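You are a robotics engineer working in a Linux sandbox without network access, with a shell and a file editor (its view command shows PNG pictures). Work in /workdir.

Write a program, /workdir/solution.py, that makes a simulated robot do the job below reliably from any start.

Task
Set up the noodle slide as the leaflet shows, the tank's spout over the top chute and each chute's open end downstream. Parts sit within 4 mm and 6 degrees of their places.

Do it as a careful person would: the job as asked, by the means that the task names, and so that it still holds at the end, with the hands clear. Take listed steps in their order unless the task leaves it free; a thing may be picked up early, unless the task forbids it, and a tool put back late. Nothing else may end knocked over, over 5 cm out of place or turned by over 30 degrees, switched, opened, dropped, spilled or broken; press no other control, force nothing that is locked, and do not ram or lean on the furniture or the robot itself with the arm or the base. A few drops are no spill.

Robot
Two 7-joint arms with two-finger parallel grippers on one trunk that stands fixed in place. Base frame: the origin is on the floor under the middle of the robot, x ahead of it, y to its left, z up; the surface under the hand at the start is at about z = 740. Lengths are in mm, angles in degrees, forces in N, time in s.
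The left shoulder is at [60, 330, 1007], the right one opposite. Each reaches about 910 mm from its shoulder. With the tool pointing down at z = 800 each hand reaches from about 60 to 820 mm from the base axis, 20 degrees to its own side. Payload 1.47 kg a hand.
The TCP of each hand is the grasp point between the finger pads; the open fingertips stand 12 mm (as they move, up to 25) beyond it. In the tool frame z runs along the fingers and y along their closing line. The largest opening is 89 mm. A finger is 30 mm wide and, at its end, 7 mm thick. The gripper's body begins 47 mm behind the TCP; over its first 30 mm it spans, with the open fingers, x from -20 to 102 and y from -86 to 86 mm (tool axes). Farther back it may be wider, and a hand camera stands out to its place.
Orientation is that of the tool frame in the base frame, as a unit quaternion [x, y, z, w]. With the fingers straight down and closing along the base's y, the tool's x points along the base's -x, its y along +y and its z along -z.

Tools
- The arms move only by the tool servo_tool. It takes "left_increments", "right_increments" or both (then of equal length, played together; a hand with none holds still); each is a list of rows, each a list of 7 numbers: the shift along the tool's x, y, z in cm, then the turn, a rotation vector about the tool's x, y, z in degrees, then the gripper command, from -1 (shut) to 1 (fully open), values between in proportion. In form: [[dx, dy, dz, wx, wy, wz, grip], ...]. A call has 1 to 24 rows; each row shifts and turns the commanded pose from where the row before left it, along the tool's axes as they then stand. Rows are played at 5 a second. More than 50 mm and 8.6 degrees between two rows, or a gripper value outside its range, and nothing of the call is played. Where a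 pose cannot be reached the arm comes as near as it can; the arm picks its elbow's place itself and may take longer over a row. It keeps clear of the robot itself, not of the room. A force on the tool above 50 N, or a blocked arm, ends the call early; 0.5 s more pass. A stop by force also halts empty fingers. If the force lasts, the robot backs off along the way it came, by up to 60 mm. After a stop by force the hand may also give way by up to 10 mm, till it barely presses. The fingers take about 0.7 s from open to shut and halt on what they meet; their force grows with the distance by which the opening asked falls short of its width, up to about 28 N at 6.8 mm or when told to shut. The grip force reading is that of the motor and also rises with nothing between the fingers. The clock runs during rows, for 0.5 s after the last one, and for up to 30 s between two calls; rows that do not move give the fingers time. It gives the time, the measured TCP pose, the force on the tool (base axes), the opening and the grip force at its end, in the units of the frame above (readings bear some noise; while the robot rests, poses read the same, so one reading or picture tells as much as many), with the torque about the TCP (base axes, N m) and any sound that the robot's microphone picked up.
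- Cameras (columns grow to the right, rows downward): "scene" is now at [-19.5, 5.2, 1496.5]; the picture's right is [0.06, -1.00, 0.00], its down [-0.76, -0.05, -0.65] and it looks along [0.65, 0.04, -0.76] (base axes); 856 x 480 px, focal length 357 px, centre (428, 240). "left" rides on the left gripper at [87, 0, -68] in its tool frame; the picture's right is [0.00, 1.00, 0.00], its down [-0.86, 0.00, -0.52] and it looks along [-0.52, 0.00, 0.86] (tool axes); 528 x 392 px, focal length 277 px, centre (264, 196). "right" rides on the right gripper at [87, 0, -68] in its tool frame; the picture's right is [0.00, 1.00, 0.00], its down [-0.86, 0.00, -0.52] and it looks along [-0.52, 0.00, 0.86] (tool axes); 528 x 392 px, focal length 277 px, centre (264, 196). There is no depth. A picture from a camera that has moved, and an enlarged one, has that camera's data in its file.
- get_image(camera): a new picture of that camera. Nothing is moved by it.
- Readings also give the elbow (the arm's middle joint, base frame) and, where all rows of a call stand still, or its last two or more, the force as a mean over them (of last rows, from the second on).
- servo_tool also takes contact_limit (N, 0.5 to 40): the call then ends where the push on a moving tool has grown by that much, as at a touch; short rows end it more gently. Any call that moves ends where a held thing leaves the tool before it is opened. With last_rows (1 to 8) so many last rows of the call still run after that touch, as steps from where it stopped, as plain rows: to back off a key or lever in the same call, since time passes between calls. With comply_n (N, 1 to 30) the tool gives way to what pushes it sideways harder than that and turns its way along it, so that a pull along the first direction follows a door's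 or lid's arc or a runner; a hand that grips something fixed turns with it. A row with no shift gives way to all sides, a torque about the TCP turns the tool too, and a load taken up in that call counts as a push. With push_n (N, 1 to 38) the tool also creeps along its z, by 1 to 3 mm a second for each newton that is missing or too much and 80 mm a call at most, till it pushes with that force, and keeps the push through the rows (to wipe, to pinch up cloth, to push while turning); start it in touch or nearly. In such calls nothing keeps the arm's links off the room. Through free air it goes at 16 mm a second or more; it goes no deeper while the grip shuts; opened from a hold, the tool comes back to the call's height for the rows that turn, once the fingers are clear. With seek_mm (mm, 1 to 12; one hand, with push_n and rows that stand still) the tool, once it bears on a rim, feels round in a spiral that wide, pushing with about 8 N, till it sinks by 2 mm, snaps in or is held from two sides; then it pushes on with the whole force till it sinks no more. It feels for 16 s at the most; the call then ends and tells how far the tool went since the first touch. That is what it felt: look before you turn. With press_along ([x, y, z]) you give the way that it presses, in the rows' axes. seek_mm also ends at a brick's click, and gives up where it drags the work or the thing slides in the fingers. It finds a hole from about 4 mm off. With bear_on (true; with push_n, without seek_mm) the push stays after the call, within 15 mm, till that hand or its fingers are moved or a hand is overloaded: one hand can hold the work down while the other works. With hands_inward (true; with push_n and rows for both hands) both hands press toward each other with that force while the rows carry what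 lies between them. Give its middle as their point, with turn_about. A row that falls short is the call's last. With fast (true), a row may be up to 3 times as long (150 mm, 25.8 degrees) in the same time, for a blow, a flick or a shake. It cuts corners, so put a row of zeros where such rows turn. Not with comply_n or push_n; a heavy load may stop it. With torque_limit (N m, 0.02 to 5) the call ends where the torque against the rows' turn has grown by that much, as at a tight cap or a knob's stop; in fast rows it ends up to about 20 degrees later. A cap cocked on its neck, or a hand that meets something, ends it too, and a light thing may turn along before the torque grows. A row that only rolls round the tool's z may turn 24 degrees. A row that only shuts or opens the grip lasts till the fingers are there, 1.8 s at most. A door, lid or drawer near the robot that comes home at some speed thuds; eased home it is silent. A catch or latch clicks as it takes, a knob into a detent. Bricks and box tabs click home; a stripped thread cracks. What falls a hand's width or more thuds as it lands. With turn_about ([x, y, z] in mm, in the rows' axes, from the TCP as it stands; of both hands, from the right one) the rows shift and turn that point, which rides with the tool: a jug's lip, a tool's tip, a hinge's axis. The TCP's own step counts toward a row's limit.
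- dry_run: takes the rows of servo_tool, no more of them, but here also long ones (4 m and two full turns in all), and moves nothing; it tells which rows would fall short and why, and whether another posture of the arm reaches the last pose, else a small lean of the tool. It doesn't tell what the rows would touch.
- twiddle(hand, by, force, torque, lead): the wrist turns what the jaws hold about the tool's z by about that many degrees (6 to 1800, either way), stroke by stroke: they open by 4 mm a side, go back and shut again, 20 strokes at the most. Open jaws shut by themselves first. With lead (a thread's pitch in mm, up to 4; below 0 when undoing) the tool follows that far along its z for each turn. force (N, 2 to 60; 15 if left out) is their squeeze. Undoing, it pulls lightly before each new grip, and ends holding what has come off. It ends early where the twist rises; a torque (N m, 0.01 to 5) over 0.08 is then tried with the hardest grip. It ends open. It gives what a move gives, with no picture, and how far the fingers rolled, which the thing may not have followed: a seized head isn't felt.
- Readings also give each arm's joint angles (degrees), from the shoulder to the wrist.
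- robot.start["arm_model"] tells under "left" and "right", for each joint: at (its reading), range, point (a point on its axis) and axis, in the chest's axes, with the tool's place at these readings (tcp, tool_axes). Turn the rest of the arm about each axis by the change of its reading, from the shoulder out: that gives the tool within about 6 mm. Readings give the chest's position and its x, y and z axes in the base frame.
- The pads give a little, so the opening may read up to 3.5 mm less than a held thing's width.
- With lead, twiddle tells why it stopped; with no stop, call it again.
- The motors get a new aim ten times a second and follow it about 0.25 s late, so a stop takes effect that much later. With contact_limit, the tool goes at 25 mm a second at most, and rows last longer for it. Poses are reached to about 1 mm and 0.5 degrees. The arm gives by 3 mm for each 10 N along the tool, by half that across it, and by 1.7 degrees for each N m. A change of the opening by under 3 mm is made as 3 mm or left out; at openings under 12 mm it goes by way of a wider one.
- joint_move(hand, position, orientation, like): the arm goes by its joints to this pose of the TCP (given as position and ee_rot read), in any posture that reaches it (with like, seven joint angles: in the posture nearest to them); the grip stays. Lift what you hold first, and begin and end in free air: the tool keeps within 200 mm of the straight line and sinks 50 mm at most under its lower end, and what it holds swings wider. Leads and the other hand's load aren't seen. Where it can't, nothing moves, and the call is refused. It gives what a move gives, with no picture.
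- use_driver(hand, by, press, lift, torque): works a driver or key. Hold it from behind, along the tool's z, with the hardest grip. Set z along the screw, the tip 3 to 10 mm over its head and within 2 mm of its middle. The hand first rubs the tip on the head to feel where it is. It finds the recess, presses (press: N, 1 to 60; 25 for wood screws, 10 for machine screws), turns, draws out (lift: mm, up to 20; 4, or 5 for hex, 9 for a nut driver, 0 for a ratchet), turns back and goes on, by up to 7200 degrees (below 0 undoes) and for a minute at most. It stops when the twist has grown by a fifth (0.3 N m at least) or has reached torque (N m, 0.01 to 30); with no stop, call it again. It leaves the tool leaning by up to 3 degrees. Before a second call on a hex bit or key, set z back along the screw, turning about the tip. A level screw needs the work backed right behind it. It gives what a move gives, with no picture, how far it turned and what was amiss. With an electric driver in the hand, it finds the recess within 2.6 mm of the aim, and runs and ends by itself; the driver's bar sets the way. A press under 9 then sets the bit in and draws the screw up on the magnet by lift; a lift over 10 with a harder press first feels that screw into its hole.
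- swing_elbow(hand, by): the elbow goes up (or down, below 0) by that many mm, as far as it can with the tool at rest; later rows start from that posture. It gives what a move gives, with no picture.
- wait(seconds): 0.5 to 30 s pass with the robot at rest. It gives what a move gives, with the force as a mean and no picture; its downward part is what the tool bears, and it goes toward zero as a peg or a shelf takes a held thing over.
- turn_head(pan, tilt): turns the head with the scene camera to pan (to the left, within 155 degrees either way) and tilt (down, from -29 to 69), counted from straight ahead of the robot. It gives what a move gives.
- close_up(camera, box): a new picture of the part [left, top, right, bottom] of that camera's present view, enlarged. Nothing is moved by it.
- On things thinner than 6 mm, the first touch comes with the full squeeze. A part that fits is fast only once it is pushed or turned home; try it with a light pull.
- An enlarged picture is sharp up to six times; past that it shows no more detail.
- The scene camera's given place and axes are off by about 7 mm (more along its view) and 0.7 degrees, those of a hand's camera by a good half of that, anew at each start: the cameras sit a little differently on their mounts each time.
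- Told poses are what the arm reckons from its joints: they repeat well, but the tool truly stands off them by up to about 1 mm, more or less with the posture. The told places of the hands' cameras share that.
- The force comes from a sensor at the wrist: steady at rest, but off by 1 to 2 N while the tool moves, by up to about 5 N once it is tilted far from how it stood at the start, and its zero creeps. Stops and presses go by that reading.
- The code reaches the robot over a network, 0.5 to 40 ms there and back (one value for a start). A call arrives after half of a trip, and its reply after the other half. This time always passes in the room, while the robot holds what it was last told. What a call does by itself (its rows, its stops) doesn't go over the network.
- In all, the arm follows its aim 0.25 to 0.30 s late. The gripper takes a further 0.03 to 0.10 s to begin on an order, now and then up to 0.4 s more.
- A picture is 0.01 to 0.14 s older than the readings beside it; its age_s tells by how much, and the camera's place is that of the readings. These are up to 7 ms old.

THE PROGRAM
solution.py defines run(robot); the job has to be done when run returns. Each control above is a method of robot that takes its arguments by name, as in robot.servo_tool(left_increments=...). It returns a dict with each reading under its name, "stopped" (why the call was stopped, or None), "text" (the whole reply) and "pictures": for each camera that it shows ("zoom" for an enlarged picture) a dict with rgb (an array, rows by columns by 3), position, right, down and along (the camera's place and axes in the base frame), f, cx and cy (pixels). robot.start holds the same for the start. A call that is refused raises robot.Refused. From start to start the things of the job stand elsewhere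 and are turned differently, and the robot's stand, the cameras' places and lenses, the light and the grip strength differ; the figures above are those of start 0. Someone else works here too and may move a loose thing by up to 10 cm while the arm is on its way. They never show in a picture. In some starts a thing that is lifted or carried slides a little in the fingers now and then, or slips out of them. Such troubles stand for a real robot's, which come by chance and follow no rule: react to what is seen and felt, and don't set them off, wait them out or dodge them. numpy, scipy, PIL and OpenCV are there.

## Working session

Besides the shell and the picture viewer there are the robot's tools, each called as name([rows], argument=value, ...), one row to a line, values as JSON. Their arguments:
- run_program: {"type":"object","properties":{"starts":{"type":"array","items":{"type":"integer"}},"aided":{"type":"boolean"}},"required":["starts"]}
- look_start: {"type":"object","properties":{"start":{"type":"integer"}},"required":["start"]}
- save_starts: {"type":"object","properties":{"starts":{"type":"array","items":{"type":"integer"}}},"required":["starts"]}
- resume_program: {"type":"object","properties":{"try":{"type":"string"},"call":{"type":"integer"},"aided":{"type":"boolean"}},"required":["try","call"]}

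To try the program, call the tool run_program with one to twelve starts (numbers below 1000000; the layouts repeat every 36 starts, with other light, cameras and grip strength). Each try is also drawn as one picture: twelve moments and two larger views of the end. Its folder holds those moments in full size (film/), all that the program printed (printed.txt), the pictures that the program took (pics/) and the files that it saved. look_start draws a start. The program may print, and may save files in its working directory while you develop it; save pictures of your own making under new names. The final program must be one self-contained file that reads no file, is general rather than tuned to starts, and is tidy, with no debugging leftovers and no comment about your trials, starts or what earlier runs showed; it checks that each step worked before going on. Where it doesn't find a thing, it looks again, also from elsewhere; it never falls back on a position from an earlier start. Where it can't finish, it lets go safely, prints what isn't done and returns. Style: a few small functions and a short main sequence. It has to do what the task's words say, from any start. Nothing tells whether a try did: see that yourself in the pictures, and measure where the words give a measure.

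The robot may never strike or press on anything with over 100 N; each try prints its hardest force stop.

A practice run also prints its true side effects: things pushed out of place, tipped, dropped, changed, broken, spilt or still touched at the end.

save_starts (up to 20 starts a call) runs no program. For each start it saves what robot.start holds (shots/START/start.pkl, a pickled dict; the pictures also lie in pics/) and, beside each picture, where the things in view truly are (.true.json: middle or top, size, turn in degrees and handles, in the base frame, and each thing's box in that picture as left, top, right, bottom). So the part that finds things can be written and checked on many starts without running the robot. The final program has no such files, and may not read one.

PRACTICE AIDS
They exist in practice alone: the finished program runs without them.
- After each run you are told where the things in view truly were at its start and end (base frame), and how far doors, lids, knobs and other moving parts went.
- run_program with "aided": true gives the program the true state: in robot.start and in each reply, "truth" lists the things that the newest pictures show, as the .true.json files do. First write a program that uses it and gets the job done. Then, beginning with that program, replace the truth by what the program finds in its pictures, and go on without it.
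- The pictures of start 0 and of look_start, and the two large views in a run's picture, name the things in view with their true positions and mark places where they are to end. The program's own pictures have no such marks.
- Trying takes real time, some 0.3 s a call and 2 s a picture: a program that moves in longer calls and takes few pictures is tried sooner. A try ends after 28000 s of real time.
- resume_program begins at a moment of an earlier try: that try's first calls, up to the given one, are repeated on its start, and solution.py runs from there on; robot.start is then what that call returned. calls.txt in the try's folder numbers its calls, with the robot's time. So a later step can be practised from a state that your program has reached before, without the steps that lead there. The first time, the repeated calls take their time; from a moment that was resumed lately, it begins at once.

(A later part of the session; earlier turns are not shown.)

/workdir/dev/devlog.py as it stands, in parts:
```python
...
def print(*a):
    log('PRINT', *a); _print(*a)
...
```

```bash
cd /workdir && ls runs/034_start118 && cat runs/034_start118/printed.txt && grep -n "left the tool" runs/034_start118/calls.txt runs/034_start127/calls.txt | head; sed -n 1,140p solution.py
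```

```text
calls.txt
film
film.png
pics
printed.txt
solution.py
stopped in row 4 (left hand): the held thing left the tool; the commanded pose is now the measured one
stopped in row 7 (left hand): the held thing left the tool; the commanded pose is now the measured one
stopped in row 6 (left hand): the held thing left the tool; the commanded pose is now the measured one
stopped in row 4 (left hand): the held thing left the tool; the commanded pose is now the measured one
The noodle slide is set up.
"""Sets up the bamboo noodle slide as its leaflet shows.

Every thing has a small model: solids, sharp edges and coloured spots. The models are found in
the pictures, kept clear of while moving, and measured in the fingers before they are set down.
Lengths are in mm and angles in degrees; a pose is a 4 x 4 matrix in the base frame.
"""
from contextlib import suppress
from copy import copy
from dataclasses import dataclass, field
from functools import cached_property
from itertools import chain, islice, pairwise, product

import cv2
import numpy as np
from numpy.linalg import inv, norm
from scipy.spatial.transform import Rotation

TABLE = 740.0


# ---------------------------------------------------------------- poses

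def frame(at=(0, 0, 0), yaw=0, pitch=0, roll=0):
    pose = np.eye(4)
    for axis, angle in ((2, yaw), (1, pitch), (0, roll)):
        if angle:
            pose[:3, :3] = pose[:3, :3] @ cv2.Rodrigues(np.eye(3)[axis] * np.radians(angle))[0]
    pose[:3, 3] = at
    return pose


def nudge(six):
    """The pose made of a shift and a rotation vector."""
    pose = frame(six[:3])
    pose[:3, :3] = cv2.Rodrigues(np.radians(np.asarray(six[3:], float)))[0]
    return pose


def as_six(pose):
    return np.r_[pose[:3, 3], Rotation.from_matrix(pose[:3, :3]).as_rotvec(degrees=True)]


def apply(pose, points):
    return np.asarray(points, float) @ pose[:3, :3].T + pose[:3, 3]


def apply_all(poses, points):
    return np.asarray(points) @ poses[:, :3, :3].transpose(0, 2, 1) + poses[:, None, :3, 3]


def unit(vectors):
    return vectors / (norm(vectors, axis=-1, keepdims=True) + 1e-9)


def raised(pose, by):
    return frame((0, 0, by)) @ pose


def heading(vector):
    return np.degrees(np.arctan2(vector[1], vector[0]))


def wrap(angle):
    return (angle + 180) % 360 - 180


def angle_between(a, b):
    return np.degrees(np.arccos(np.clip(a @ b / norm(a) / norm(b), -1, 1)))


def tilt(pose):
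    return angle_between(pose[:3, 2], np.eye(3)[2])


# ---------------------------------------------------------------- solids

@dataclass
class Solid:
    """A box with these half sizes or, if round, a tube: (outer radius, bore radius, half height)."""
    pose: np.ndarray
    half: tuple
    round: bool = False

    def skin(self):
        """Points all over the surface."""
        a, b, h = self.half
        steps = [np.linspace(-s, s, 2 + int(s / 7)) for s in (a, b, h)]
        if self.round:
            around = np.linspace(0, 2 * np.pi, 8 + int(a / 3), endpoint=False)
            rings = [(a, z) for z in steps[2]] + [(r, -h) for r in np.arange(b, a, 15)]
            return apply(self.pose, [(r * np.cos(t), r * np.sin(t), z) for r, z in rings for t in around])
        grid = np.array(list(product(*steps)))
        return apply(self.pose, grid[(abs(grid) > np.array(self.half) - 0.01).any(1)])


def tube(radius, low, high, bore=0):
    return Solid(frame((0, 0, (low + high) / 2)), (radius, bore, (high - low) / 2), True)


def box(length, width, low, high, x=0, base=np.eye(4)):
    return Solid(base @ frame((x, 0, (low + high) / 2)), (length / 2, width / 2, (high - low) / 2))


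class Room:
    """The solids of some things, for asking what is near and what is hidden."""

    def __init__(self, things):
        placed = [(thing.pose @ s.pose, s) for thing in things for s in thing.kind.solids]
        self.into = np.array([inv(pose) for pose, _ in placed], np.float32).reshape(-1, 4, 4)
        self.half = np.array([s.half for _, s in placed], np.float32).reshape(-1, 1, 3)
        self.round = np.array([s.round for _, s in placed], bool).reshape(-1, 1)

    def local(self, points):
        points = np.asarray(points, np.float32).reshape(-1, 3)
        return points @ self.into[:, :3, :3].transpose(0, 2, 1) + self.into[:, None, :3, 3]

    def distance(self, points, table=True):
        """From each point to the nearest solid or the table; below zero inside."""
        p, half = self.local(points), self.half
        rho = np.hypot(p[..., 0], p[..., 1])
        x = np.where(self.round, rho, abs(p[..., 0])) - half[..., 0]
        y = np.where(self.round, np.where(half[..., 1] > 0, half[..., 1] - rho, -99), abs(p[..., 1]) - half[..., 1])
        z = abs(p[..., 2]) - half[..., 2]
        outside = np.sqrt(sum(np.maximum(d, 0) ** 2 for d in (x, y, z)))
        nearest = (outside + np.minimum(np.maximum(np.maximum(x, y), z), 0)).min(0, initial=999)
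        return np.minimum(nearest, np.asarray(points)[..., 2].ravel() - TABLE) if table else nearest

    def hides(self, points, eye):
        """Which points a solid hides from the eye."""
        p = self.local(points).astype(float)
        way = self.local(eye) - p + 1e-6
        way /= norm(way, axis=2, keepdims=True)
        ends = np.sort([(s * (self.half - 0.7) - p) / way for s in (-1, 1)], axis=0)

        def through_circle(radius):
            a, b = (way[..., :2] ** 2).sum(2) + 1e-12, (way[..., :2] * p[..., :2]).sum(2)
            root = np.sqrt(np.maximum(b * b - a * ((p[..., :2] ** 2).sum(2) - radius ** 2), 0))
            return np.array([(-b - root) / a, (-b + root) / a])

        side = np.where(self.round, through_circle(self.half[..., 0] - 0.7),
```

View /workdir/runs/034_start118/film.png

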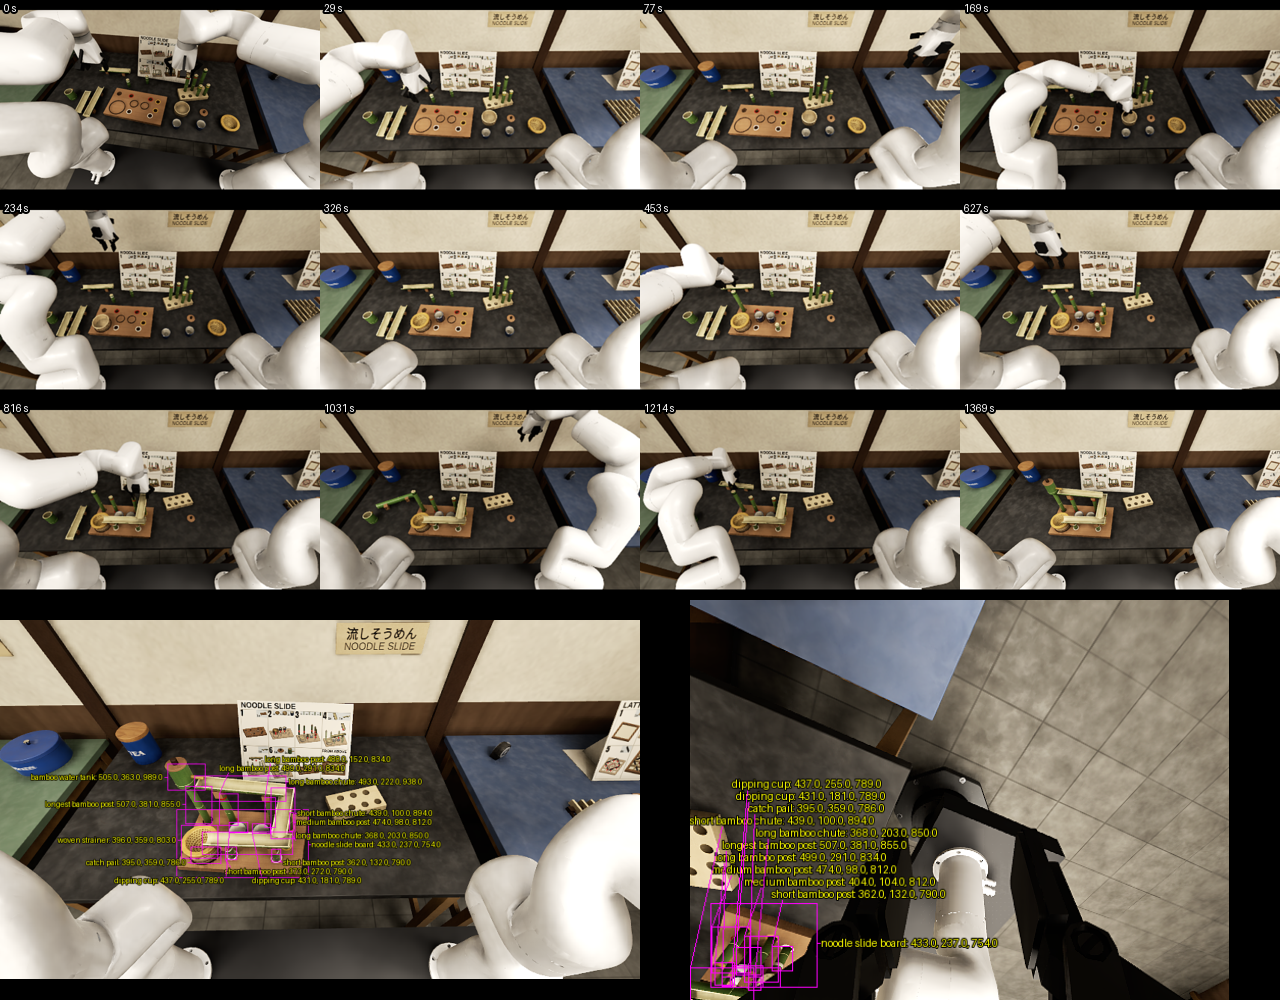

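View /workdir/runs/034_start127/film.png

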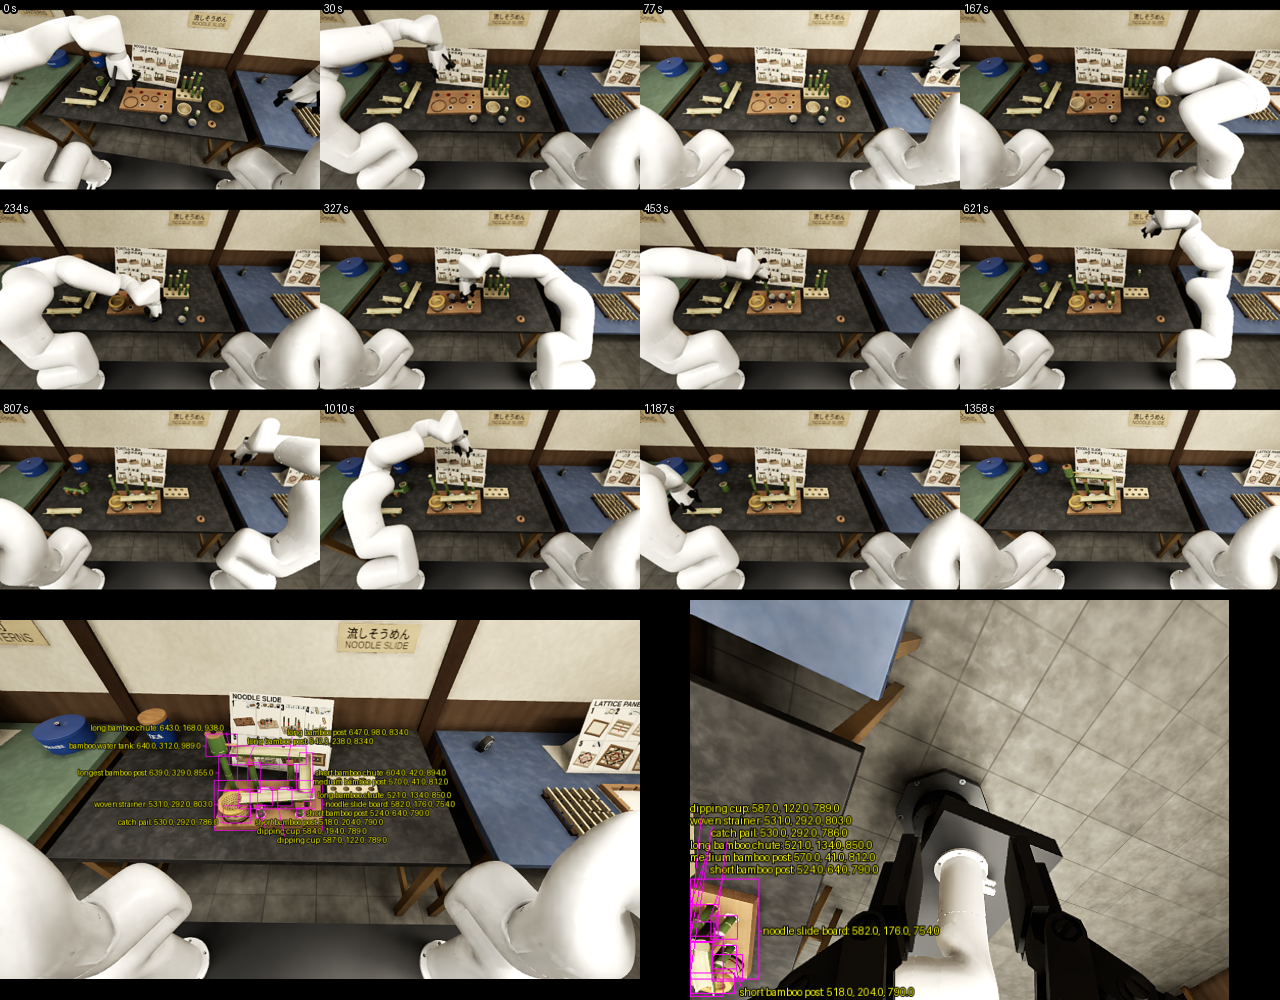

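```bash
cd /workdir && grep -n "SOCKETS\|SEATS\|PLACES\|def place\|STEPS\|def steps" solution.py | head -20; cat > dev/endcheck.py <<'E'
import re,sys,numpy as np
txt=open(sys.argv[1]).read().strip().split('\n')
rows={}
for line in txt:
    s,rest=line.split(':',1)
    it=[(m[0].strip(),np.array([float(x) for x in m[1].split(',')]),float(m[2])) for m in re.findall(r'([a-z ]+) middle \[([^\]]+)\], turned (-?[\d.]+)',rest)]
    b=it[0]; a=np.radians(b[2]); R=np.array([[np.cos(a),np.sin(a)],[-np.sin(a),np.cos(a)]])
    out=[]
    for n,p,y in it[1:]:
        q=R@(p[:2]-b[1][:2]); out.append((n,q[0],q[1],p[2],(y-b[2]+180)%360-180))
    rows[s]=out
# cluster
groups=[]
for s,out in rows.items():
    for n,x,y,z,w in out:
        for g in groups:
            if g['n']==n and np.hypot(g['p'][0][1]-x,g['p'][0][2]-y)<20: g['p'].append((s,x,y,z,w)); break
        else: groups.append({'n':n,'p':[(s,x,y,z,w)]})
for g in groups:
    A=np.array([p[1:] for p in g['p']]); m=np.median(A[:,:3],0); d=np.hypot(*(A[:,:2]-m[:2]).T)
    yaw=''
    if 'chute' in g['n'] or 'water' in g['n']:
        w=(A[:,3]-A[0,3]+180)%360-180+A[0,3]; yaw=f'yaw {w.min():.0f}..{w.max():.0f}'
    print(f"{g['n']:22s} n={len(A):2d} med {m.round(1)} max off {d.max():.1f} ({g['p'][d.argmax()][0]}) z {A[:,2].min()}..{A[:,2].max()} {yaw}")
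E
cat > dev/end034.txt <<'E'
103: noodle slide board middle [646.0, 95.0, 754.0], turned 93.0 degrees; short bamboo post middle [709.0, 67.0, 790.0], turned -41.0 degrees; medium bamboo post middle [656.0, 230.0, 812.0], turned -13.0 degrees; medium bamboo post middle [586.0, 226.0, 812.0], turned -118.0 degrees; long bamboo post middle [580.0, 172.0, 834.0], turned -58.0 degrees; long bamboo post middle [586.0, 32.0, 834.0], turned -117.0 degrees; longest bamboo post middle [591.0, -59.0, 855.0], turned -57.0 degrees; long bamboo chute middle [706.0, 136.0, 850.0], turned -87.0 degrees; short bamboo chute middle [622.0, 228.0, 894.0], turned 3.0 degrees; long bamboo chute middle [582.0, 102.0, 938.0], turned 93.0 degrees; catch pail middle [699.0, -21.0, 786.0], turned -48.0 degrees; woven strainer middle [700.0, -20.0, 803.0], turned -70.0 degrees; dipping cup middle [645.0, 76.0, 789.0], turned -161.0 degrees; dipping cup middle [642.0, 149.0, 789.0], turned 87.0 degrees; bamboo water tank middle [589.0, -41.0, 989.0], turned 93.0 degrees; tank lid middle [591.0, -59.0, 1031.0], turned -35.0 degrees
104: noodle slide board middle [526.0, -70.0, 754.0], turned -87.0 degrees; short bamboo post middle [463.0, -43.0, 790.0], turned -111.0 degrees; short bamboo post middle [468.0, -183.0, 790.0], turned -136.0 degrees; medium bamboo post middle [515.0, -206.0, 812.0], turned -64.0 degrees; medium bamboo post middle [585.0, -202.0, 812.0], turned -19.0 degrees; long bamboo post middle [591.0, -148.0, 834.0], turned -79.0 degrees; long bamboo post middle [585.0, -7.0, 834.0], turned -4.0 degrees; longest bamboo post middle [581.0, 83.0, 855.0], turned -48.0 degrees; long bamboo chute middle [587.0, -78.0, 938.0], turned -88.0 degrees; short bamboo chute middle [550.0, -205.0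, 894.0], turned -177.0 degrees; long bamboo chute middle [465.0, -113.0, 850.0], turned 92.0 degrees; catch pail middle [473.0, 46.0, 786.0], turned 48.0 degrees; woven strainer middle [474.0, 47.0, 803.0], turned -70.0 degrees; dipping cup middle [528.0, -53.0, 789.0], turned -131.0 degrees; dipping cup middle [531.0, -125.0, 789.0], turned -108.0 degrees; bamboo water tank middle [581.0, 65.0, 989.0], turned -88.0 degrees
131: noodle slide board middle [581.0, 123.0, 754.0], turned -91.0 degrees; short bamboo post middle [520.0, 154.0, 790.0], turned -124.0 degrees; short bamboo post middle [516.0, 15.0, 790.0], turned 34.0 degrees; medium bamboo post middle [561.0, -11.0, 812.0], turned -110.0 degrees; medium bamboo post middle [632.0, -12.0, 812.0], turned -140.0 degrees; long bamboo post middle [642.0, 41.0, 834.0], turned -125.0 degrees; long bamboo post middle [645.0, 182.0, 834.0], turned 10.0 degrees; longest bamboo post middle [645.0, 272.0, 855.0], turned -5.0 degrees; long bamboo chute middle [642.0, 112.0, 938.0], turned -91.0 degrees; short bamboo chute middle [597.0, -12.0, 894.0], turned 179.0 degrees; long bamboo chute middle [518.0, 85.0, 850.0], turned 89.0 degrees; catch pail middle [534.0, 243.0, 786.0], turned -118.0 degrees; woven strainer middle [533.0, 243.0, 803.0], turned -31.0 degrees; dipping cup middle [584.0, 141.0, 789.0], turned -129.0 degrees; dipping cup middle [582.0, 68.0, 789.0], turned 121.0 degrees; bamboo water tank middle [645.0, 254.0, 989.0], turned -91.0 degrees
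134: noodle slide board middle [575.0, 175.0, 754.0], turned -87.0 degrees; short bamboo post middle [518.0, 62.0, 790.0], turned -60.0 degrees; short bamboo post middle [512.0, 202.0, 790.0], turned -115.0 degrees; medium bamboo post middle [564.0, 39.0, 812.0], turned -106.0 degrees; medium bamboo post middle [634.0, 43.0, 812.0], turned -136.0 degrees; long bamboo post middle [641.0, 98.0, 834.0], turned -121.0 degrees; long bamboo post middle [634.0, 237.0, 834.0], turned -16.0 degrees; longest bamboo post middle [630.0, 328.0, 855.0], turned 14.0 degrees; long bamboo chute middle [514.0, 133.0, 850.0], turned 93.0 degrees; short bamboo chute middle [599.0, 40.0, 894.0], turned -177.0 degrees; long bamboo chute middle [637.0, 167.0, 938.0], turned -87.0 degrees; catch pail middle [522.0, 289.0, 786.0], turned -44.0 degrees; woven strainer middle [521.0, 290.0, 803.0], turned -42.0 degrees; dipping cup middle [579.0, 120.0, 789.0], turned 131.0 degrees; dipping cup middle [577.0, 193.0, 789.0], turned -153.0 degrees; bamboo water tank middle [631.0, 310.0, 989.0], turned -88.0 degrees
109: noodle slide board middle [557.0, 10.0, 754.0], turned -88.0 degrees; short bamboo post middle [494.0, 36.0, 790.0], turned -147.0 degrees; short bamboo post middle [499.0, -102.0, 790.0], turned -52.0 degrees; medium bamboo post middle [546.0, -126.0, 812.0], turned -72.0 degrees; medium bamboo post middle [615.0, -123.0, 812.0], turned -12.0 degrees; long bamboo post middle [622.0, -68.0, 834.0], turned -57.0 degrees; long bamboo post middle [617.0, 72.0, 834.0], turned 3.0 degrees; longest bamboo post middle [612.0, 162.0, 855.0], turned -42.0 degrees; long bamboo chute middle [497.0, -33.0, 850.0], turned 92.0 degrees; short bamboo chute middle [581.0, -125.0, 894.0], turned -178.0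 degrees; long bamboo chute middle [620.0, 1.0, 938.0], turned -87.0 degrees; catch pail middle [505.0, 126.0, 786.0], turned -60.0 degrees; woven strainer middle [505.0, 126.0, 803.0], turned -138.0 degrees; dipping cup middle [559.0, 28.0, 789.0], turned -43.0 degrees; dipping cup middle [561.0, -45.0, 789.0], turned 82.0 degrees; bamboo water tank middle [613.0, 144.0, 989.0], turned -87.0 degrees
112: noodle slide board middle [531.0, 94.0, 754.0], turned 177.0 degrees; short bamboo post middle [423.0, 161.0, 790.0], turned 97.0 degrees; short bamboo post middle [563.0, 154.0, 790.0], turned -164.0 degrees; medium bamboo post middle [396.0, 117.0, 812.0], turned -33.0 degrees; medium bamboo post middle [393.0, 48.0, 812.0], turned 10.0 degrees; long bamboo post middle [588.0, 29.0, 834.0], turned -123.0 degrees; long bamboo post middle [448.0, 35.0, 834.0], turned -59.0 degrees; longest bamboo post middle [677.0, 26.0, 855.0], turned -78.0 degrees; long bamboo chute middle [493.0, 158.0, 850.0], turned -3.0 degrees; short bamboo chute middle [394.0, 82.0, 894.0], turned 87.0 degrees; long bamboo chute middle [519.0, 32.0, 938.0], turned 177.0 degrees; catch pail middle [651.0, 137.0, 786.0], turned -50.0 degrees; woven strainer middle [652.0, 138.0, 803.0], turned -90.0 degrees; dipping cup middle [475.0, 96.0, 789.0], turned -77.0 degrees; dipping cup middle [550.0, 92.0, 789.0], turned -147.0 degrees; bamboo water tank middle [659.0, 26.0, 989.0], turned 177.0 degrees
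115: noodle slide board middle [510.0, 145.0, 754.0], turned 72.0 degrees; medium bamboo post middle [568.0, 268.0, 812.0], turned -65.0 degrees; medium bamboo post middle [501.0, 290.0, 812.0], turned -110.0 degrees; long bamboo post middle [432.0, 107.0, 834.0], turned -110.0 degrees; long bamboo post middle [476.0, 240.0, 834.0], turned -47.0 degrees; longest bamboo post middle [406.0, 20.0, 855.0], turned -50.0 degrees; long bamboo chute middle [454.0, 174.0, 938.0], turned 72.0 degrees; short bamboo chute middle [534.0, 278.0, 894.0], turned -18.0 degrees; long bamboo chute middle [581.0, 164.0, 850.0], turned -108.0 degrees; catch pail middle [519.0, 18.0, 786.0], turned -75.0 degrees; woven strainer middle [520.0, 19.0, 803.0], turned -74.0 degrees; dipping cup middle [525.0, 200.0, 789.0], turned -86.0 degrees; dipping cup middle [504.0, 129.0, 789.0], turned -75.0 degrees; bamboo water tank middle [411.0, 37.0, 989.0], turned 72.0 degrees; tank lid middle [407.0, 20.0, 1031.0], turned 48.0 degrees
118: noodle slide board middle [433.0, 237.0, 754.0], turned -95.0 degrees; short bamboo post middle [362.0, 132.0, 790.0], turned -164.0 degrees; short bamboo post middle [373.0, 272.0, 790.0], turned -104.0 degrees; medium bamboo post middle [404.0, 104.0, 812.0], turned -35.0 degrees; medium bamboo post middle [474.0, 98.0, 812.0], turned 10.0 degrees; long bamboo post middle [499.0, 291.0, 834.0], turned -37.0 degrees; long bamboo post middle [488.0, 152.0, 834.0], turned -35.0 degrees; longest bamboo post middle [507.0, 381.0, 855.0], turned -22.0 degrees; long bamboo chute middle [368.0, 203.0, 850.0], turned 85.0 degrees; short bamboo chute middle [439.0, 100.0, 894.0], turned 175.0 degrees; long bamboo chute middle [493.0, 222.0, 938.0], turned -95.0 degrees; catch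 pail middle [395.0, 359.0, 786.0], turned -41.0 degrees; woven strainer middle [396.0, 359.0, 803.0], turned 141.0 degrees; dipping cup middle [431.0, 181.0, 789.0], turned -162.0 degrees; dipping cup middle [437.0, 255.0, 789.0], turned -1.0 degrees; bamboo water tank middle [505.0, 363.0, 989.0], turned -95.0 degrees
121: noodle slide board middle [520.0, 40.0, 754.0], turned -90.0 degrees; short bamboo post middle [458.0, 70.0, 790.0], turned 153.0 degrees; short bamboo post middle [457.0, -70.0, 790.0], turned -11.0 degrees; medium bamboo post middle [502.0, -96.0, 812.0], turned -56.0 degrees; medium bamboo post middle [573.0, -94.0, 812.0], turned 4.0 degrees; long bamboo post middle [582.0, -41.0, 834.0], turned -116.0 degrees; long bamboo post middle [582.0, 100.0, 834.0], turned -41.0 degrees; longest bamboo post middle [582.0, 190.0, 855.0], turned -41.0 degrees; long bamboo chute middle [457.0, 1.0, 850.0], turned 90.0 degrees; short bamboo chute middle [538.0, -94.0, 894.0], turned -179.0 degrees; long bamboo chute middle [582.0, 29.0, 938.0], turned -90.0 degrees; catch pail middle [473.0, 158.0, 786.0], turned -32.0 degrees; woven strainer middle [473.0, 158.0, 803.0], turned -60.0 degrees; dipping cup middle [522.0, -16.0, 789.0], turned -173.0 degrees; dipping cup middle [523.0, 58.0, 789.0], turned 49.0 degrees; bamboo water tank middle [582.0, 173.0, 989.0], turned -90.0 degrees
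124: noodle slide board middle [479.0, 82.0, 754.0], turned -99.0 degrees; short bamboo post middle [399.0, -18.0, 790.0], turned -66.0 degrees; short bamboo post middle [422.0, 121.0, 790.0], turned -12.0 degrees; medium bamboo post middle [440.0, -49.0, 812.0], turned -54.0 degrees; medium bamboo post middle [509.0, -60.0, 812.0], turned 6.0 degrees; long bamboo post middle [527.0, -8.0, 834.0], turned -114.0 degrees; long bamboo post middle [550.0, 130.0, 834.0], turned -54.0 degrees; longest bamboo post middle [564.0, 220.0, 855.0], turned -40.0 degrees; long bamboo chute middle [411.0, 52.0, 850.0], turned 81.0 degrees; short bamboo chute middle [474.0, -55.0, 894.0], turned 171.0 degrees; long bamboo chute middle [538.0, 60.0, 938.0], turned -99.0 degrees; catch pail middle [450.0, 205.0, 786.0], turned -26.0 degrees; woven strainer middle [451.0, 205.0, 803.0], turned -60.0 degrees; dipping cup middle [484.0, 100.0, 789.0], turned 176.0 degrees; dipping cup middle [472.0, 27.0, 789.0], turned 34.0 degrees; bamboo water tank middle [561.0, 203.0, 989.0], turned -99.0 degrees
127: noodle slide board middle [582.0, 176.0, 754.0], turned -88.0 degrees; short bamboo post middle [524.0, 64.0, 790.0], turned -153.0 degrees; short bamboo post middle [518.0, 204.0, 790.0], turned -119.0 degrees; medium bamboo post middle [570.0, 41.0, 812.0], turned -87.0 degrees; medium bamboo post middle [640.0, 43.0, 812.0], turned -132.0 degrees; long bamboo post middle [642.0, 238.0, 834.0], turned -42.0 degrees; long bamboo post middle [647.0, 98.0, 834.0], turned 3.0 degrees; longest bamboo post middle [639.0, 329.0, 855.0], turned -12.0 degrees; long bamboo chute middle [521.0, 134.0, 850.0], turned 92.0 degrees; short bamboo chute middle [604.0, 42.0, 894.0], turned -178.0 degrees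; long bamboo chute middle [643.0, 168.0, 938.0], turned -88.0 degrees; catch pail middle [530.0, 292.0, 786.0], turned -57.0 degrees; woven strainer middle [531.0, 292.0, 803.0], turned -14.0 degrees; dipping cup middle [584.0, 194.0, 789.0], turned -68.0 degrees; dipping cup middle [587.0, 122.0, 789.0], turned 86.0 degrees; bamboo water tank middle [640.0, 312.0, 989.0], turned -87.0 degrees
128: noodle slide board middle [473.0, 29.0, 754.0], turned -87.0 degrees; short bamboo post middle [409.0, 56.0, 790.0], turned -137.0 degrees; short bamboo post middle [415.0, -83.0, 790.0], turned 83.0 degrees; medium bamboo post middle [462.0, -106.0, 812.0], turned -59.0 degrees; medium bamboo post middle [531.0, -103.0, 812.0], turned 2.0 degrees; long bamboo post middle [532.0, 92.0, 834.0], turned -99.0 degrees; long bamboo post middle [539.0, -48.0, 834.0], turned -67.0 degrees; longest bamboo post middle [528.0, 182.0, 855.0], turned -44.0 degrees; long bamboo chute middle [412.0, -14.0, 850.0], turned 92.0 degrees; short bamboo chute middle [497.0, -104.0, 894.0], turned -178.0 degrees; long bamboo chute middle [534.0, 22.0, 938.0], turned -87.0 degrees; catch pail middle [421.0, 145.0, 786.0], turned 11.0 degrees; woven strainer middle [420.0, 146.0, 803.0], turned 1.0 degrees; dipping cup middle [475.0, 49.0, 789.0], turned 14.0 degrees; dipping cup middle [479.0, -27.0, 789.0], turned -84.0 degrees; bamboo water tank middle [529.0, 165.0, 989.0], turned -87.0 degrees
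E
python3 dev/endcheck.py dev/end034.txt; ls runs/034_start118/film
```

```text
651:    def place(x, match):
946:STEPS = leaflet_steps()
947:PLACES = [place for step in STEPS for place in step]
1119:    def place(x, match):
1153:        return max(sum(place.kind is kind for place in PLACES), 1) - known
1179:        return self.occupants(place for place in PLACES if place.kind in POSTS.values())
1307:            hunches += [Thing(kind, board.pose @ place.pose) for board, place in product(self.all(BOARD), PLACES)
1319:        places = {self.occupant(place): place for place in PLACES}
1444:    placed, later = bench.occupants(PLACES), bench.occupants(PLACES[PLACES.index(step[-1]) + 1:])
1649:    return next((step for step in STEPS if not all(map(bench.occupant, step))), None)
1670:        placed = len(bench.occupants(PLACES))
1682:    undone = [place.kind.name for place in PLACES if not bench.occupant(place)]
short bamboo post      n=11 med [-30. -62. 790.] max off 1.8 (109) z 790.0..790.0 
medium bamboo post     n=12 med [135.1 -17.5 812. ] max off 1.8 (112) z 812.0..812.0 
medium bamboo post     n=12 med [134.9  53.  812. ] max off 2.0 (128) z 812.0..812.0 
long bamboo post       n=12 med [ 80.3  61.9 834. ] max off 1.5 (104) z 834.0..834.0 
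long bamboo post       n=12 med [-59.8  62.2 834. ] max off 1.4 (124) z 834.0..834.0 
longest bamboo post    n=12 med [-149.9   62.2  855. ] max off 2.2 (115) z 855.0..855.0 
long bamboo chute      n=12 med [ 39.7 -62.4 850. ] max off 2.0 (103) z 850.0..850.0 yaw -181..-180
short bamboo chute     n=12 med [135.2  17.6 894. ] max off 1.8 (112) z 894.0..894.0 yaw -91..-89
long bamboo chute      n=12 med [ 10.3  61.6 938. ] max off 2.2 (124) z 938.0..938.0 yaw -1..1
catch pail             n=12 med [-118.   -47.8  786. ] max off 2.1 (128) z 786.0..786.0 
woven strainer         n=12 med [-117.9  -47.7  803. ] max off 2.7 (131) z 803.0..803.0 
dipping cup            n=12 med [-18.    2.6 789. ] max off 2.1 (115) z 789.0..789.0 
dipping cup            n=12 med [ 55.3   2.  789. ] max off 1.8 (115) z 789.0..789.0 
bamboo water tank      n=12 med [-132.2   62.   989. ] max off 2.1 (103) z 989.0..989.0 yaw -1..1
tank lid               n= 2 med [-150.8   61.2 1031. ] max off 1.8 (103) z 1031.0..1031.0 
short bamboo post      n=10 med [109.9 -62.9 790. ] max off 2.2 (112) z 790.0..790.0 
00_0s.png
01_29s.png
02_77s.png
03_169s.png
04_234s.png
05_326s.png
06_453s.png
07_627s.png
08_816s.png
09_1031s.png
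10_1214s.png
11_1369s.png
```

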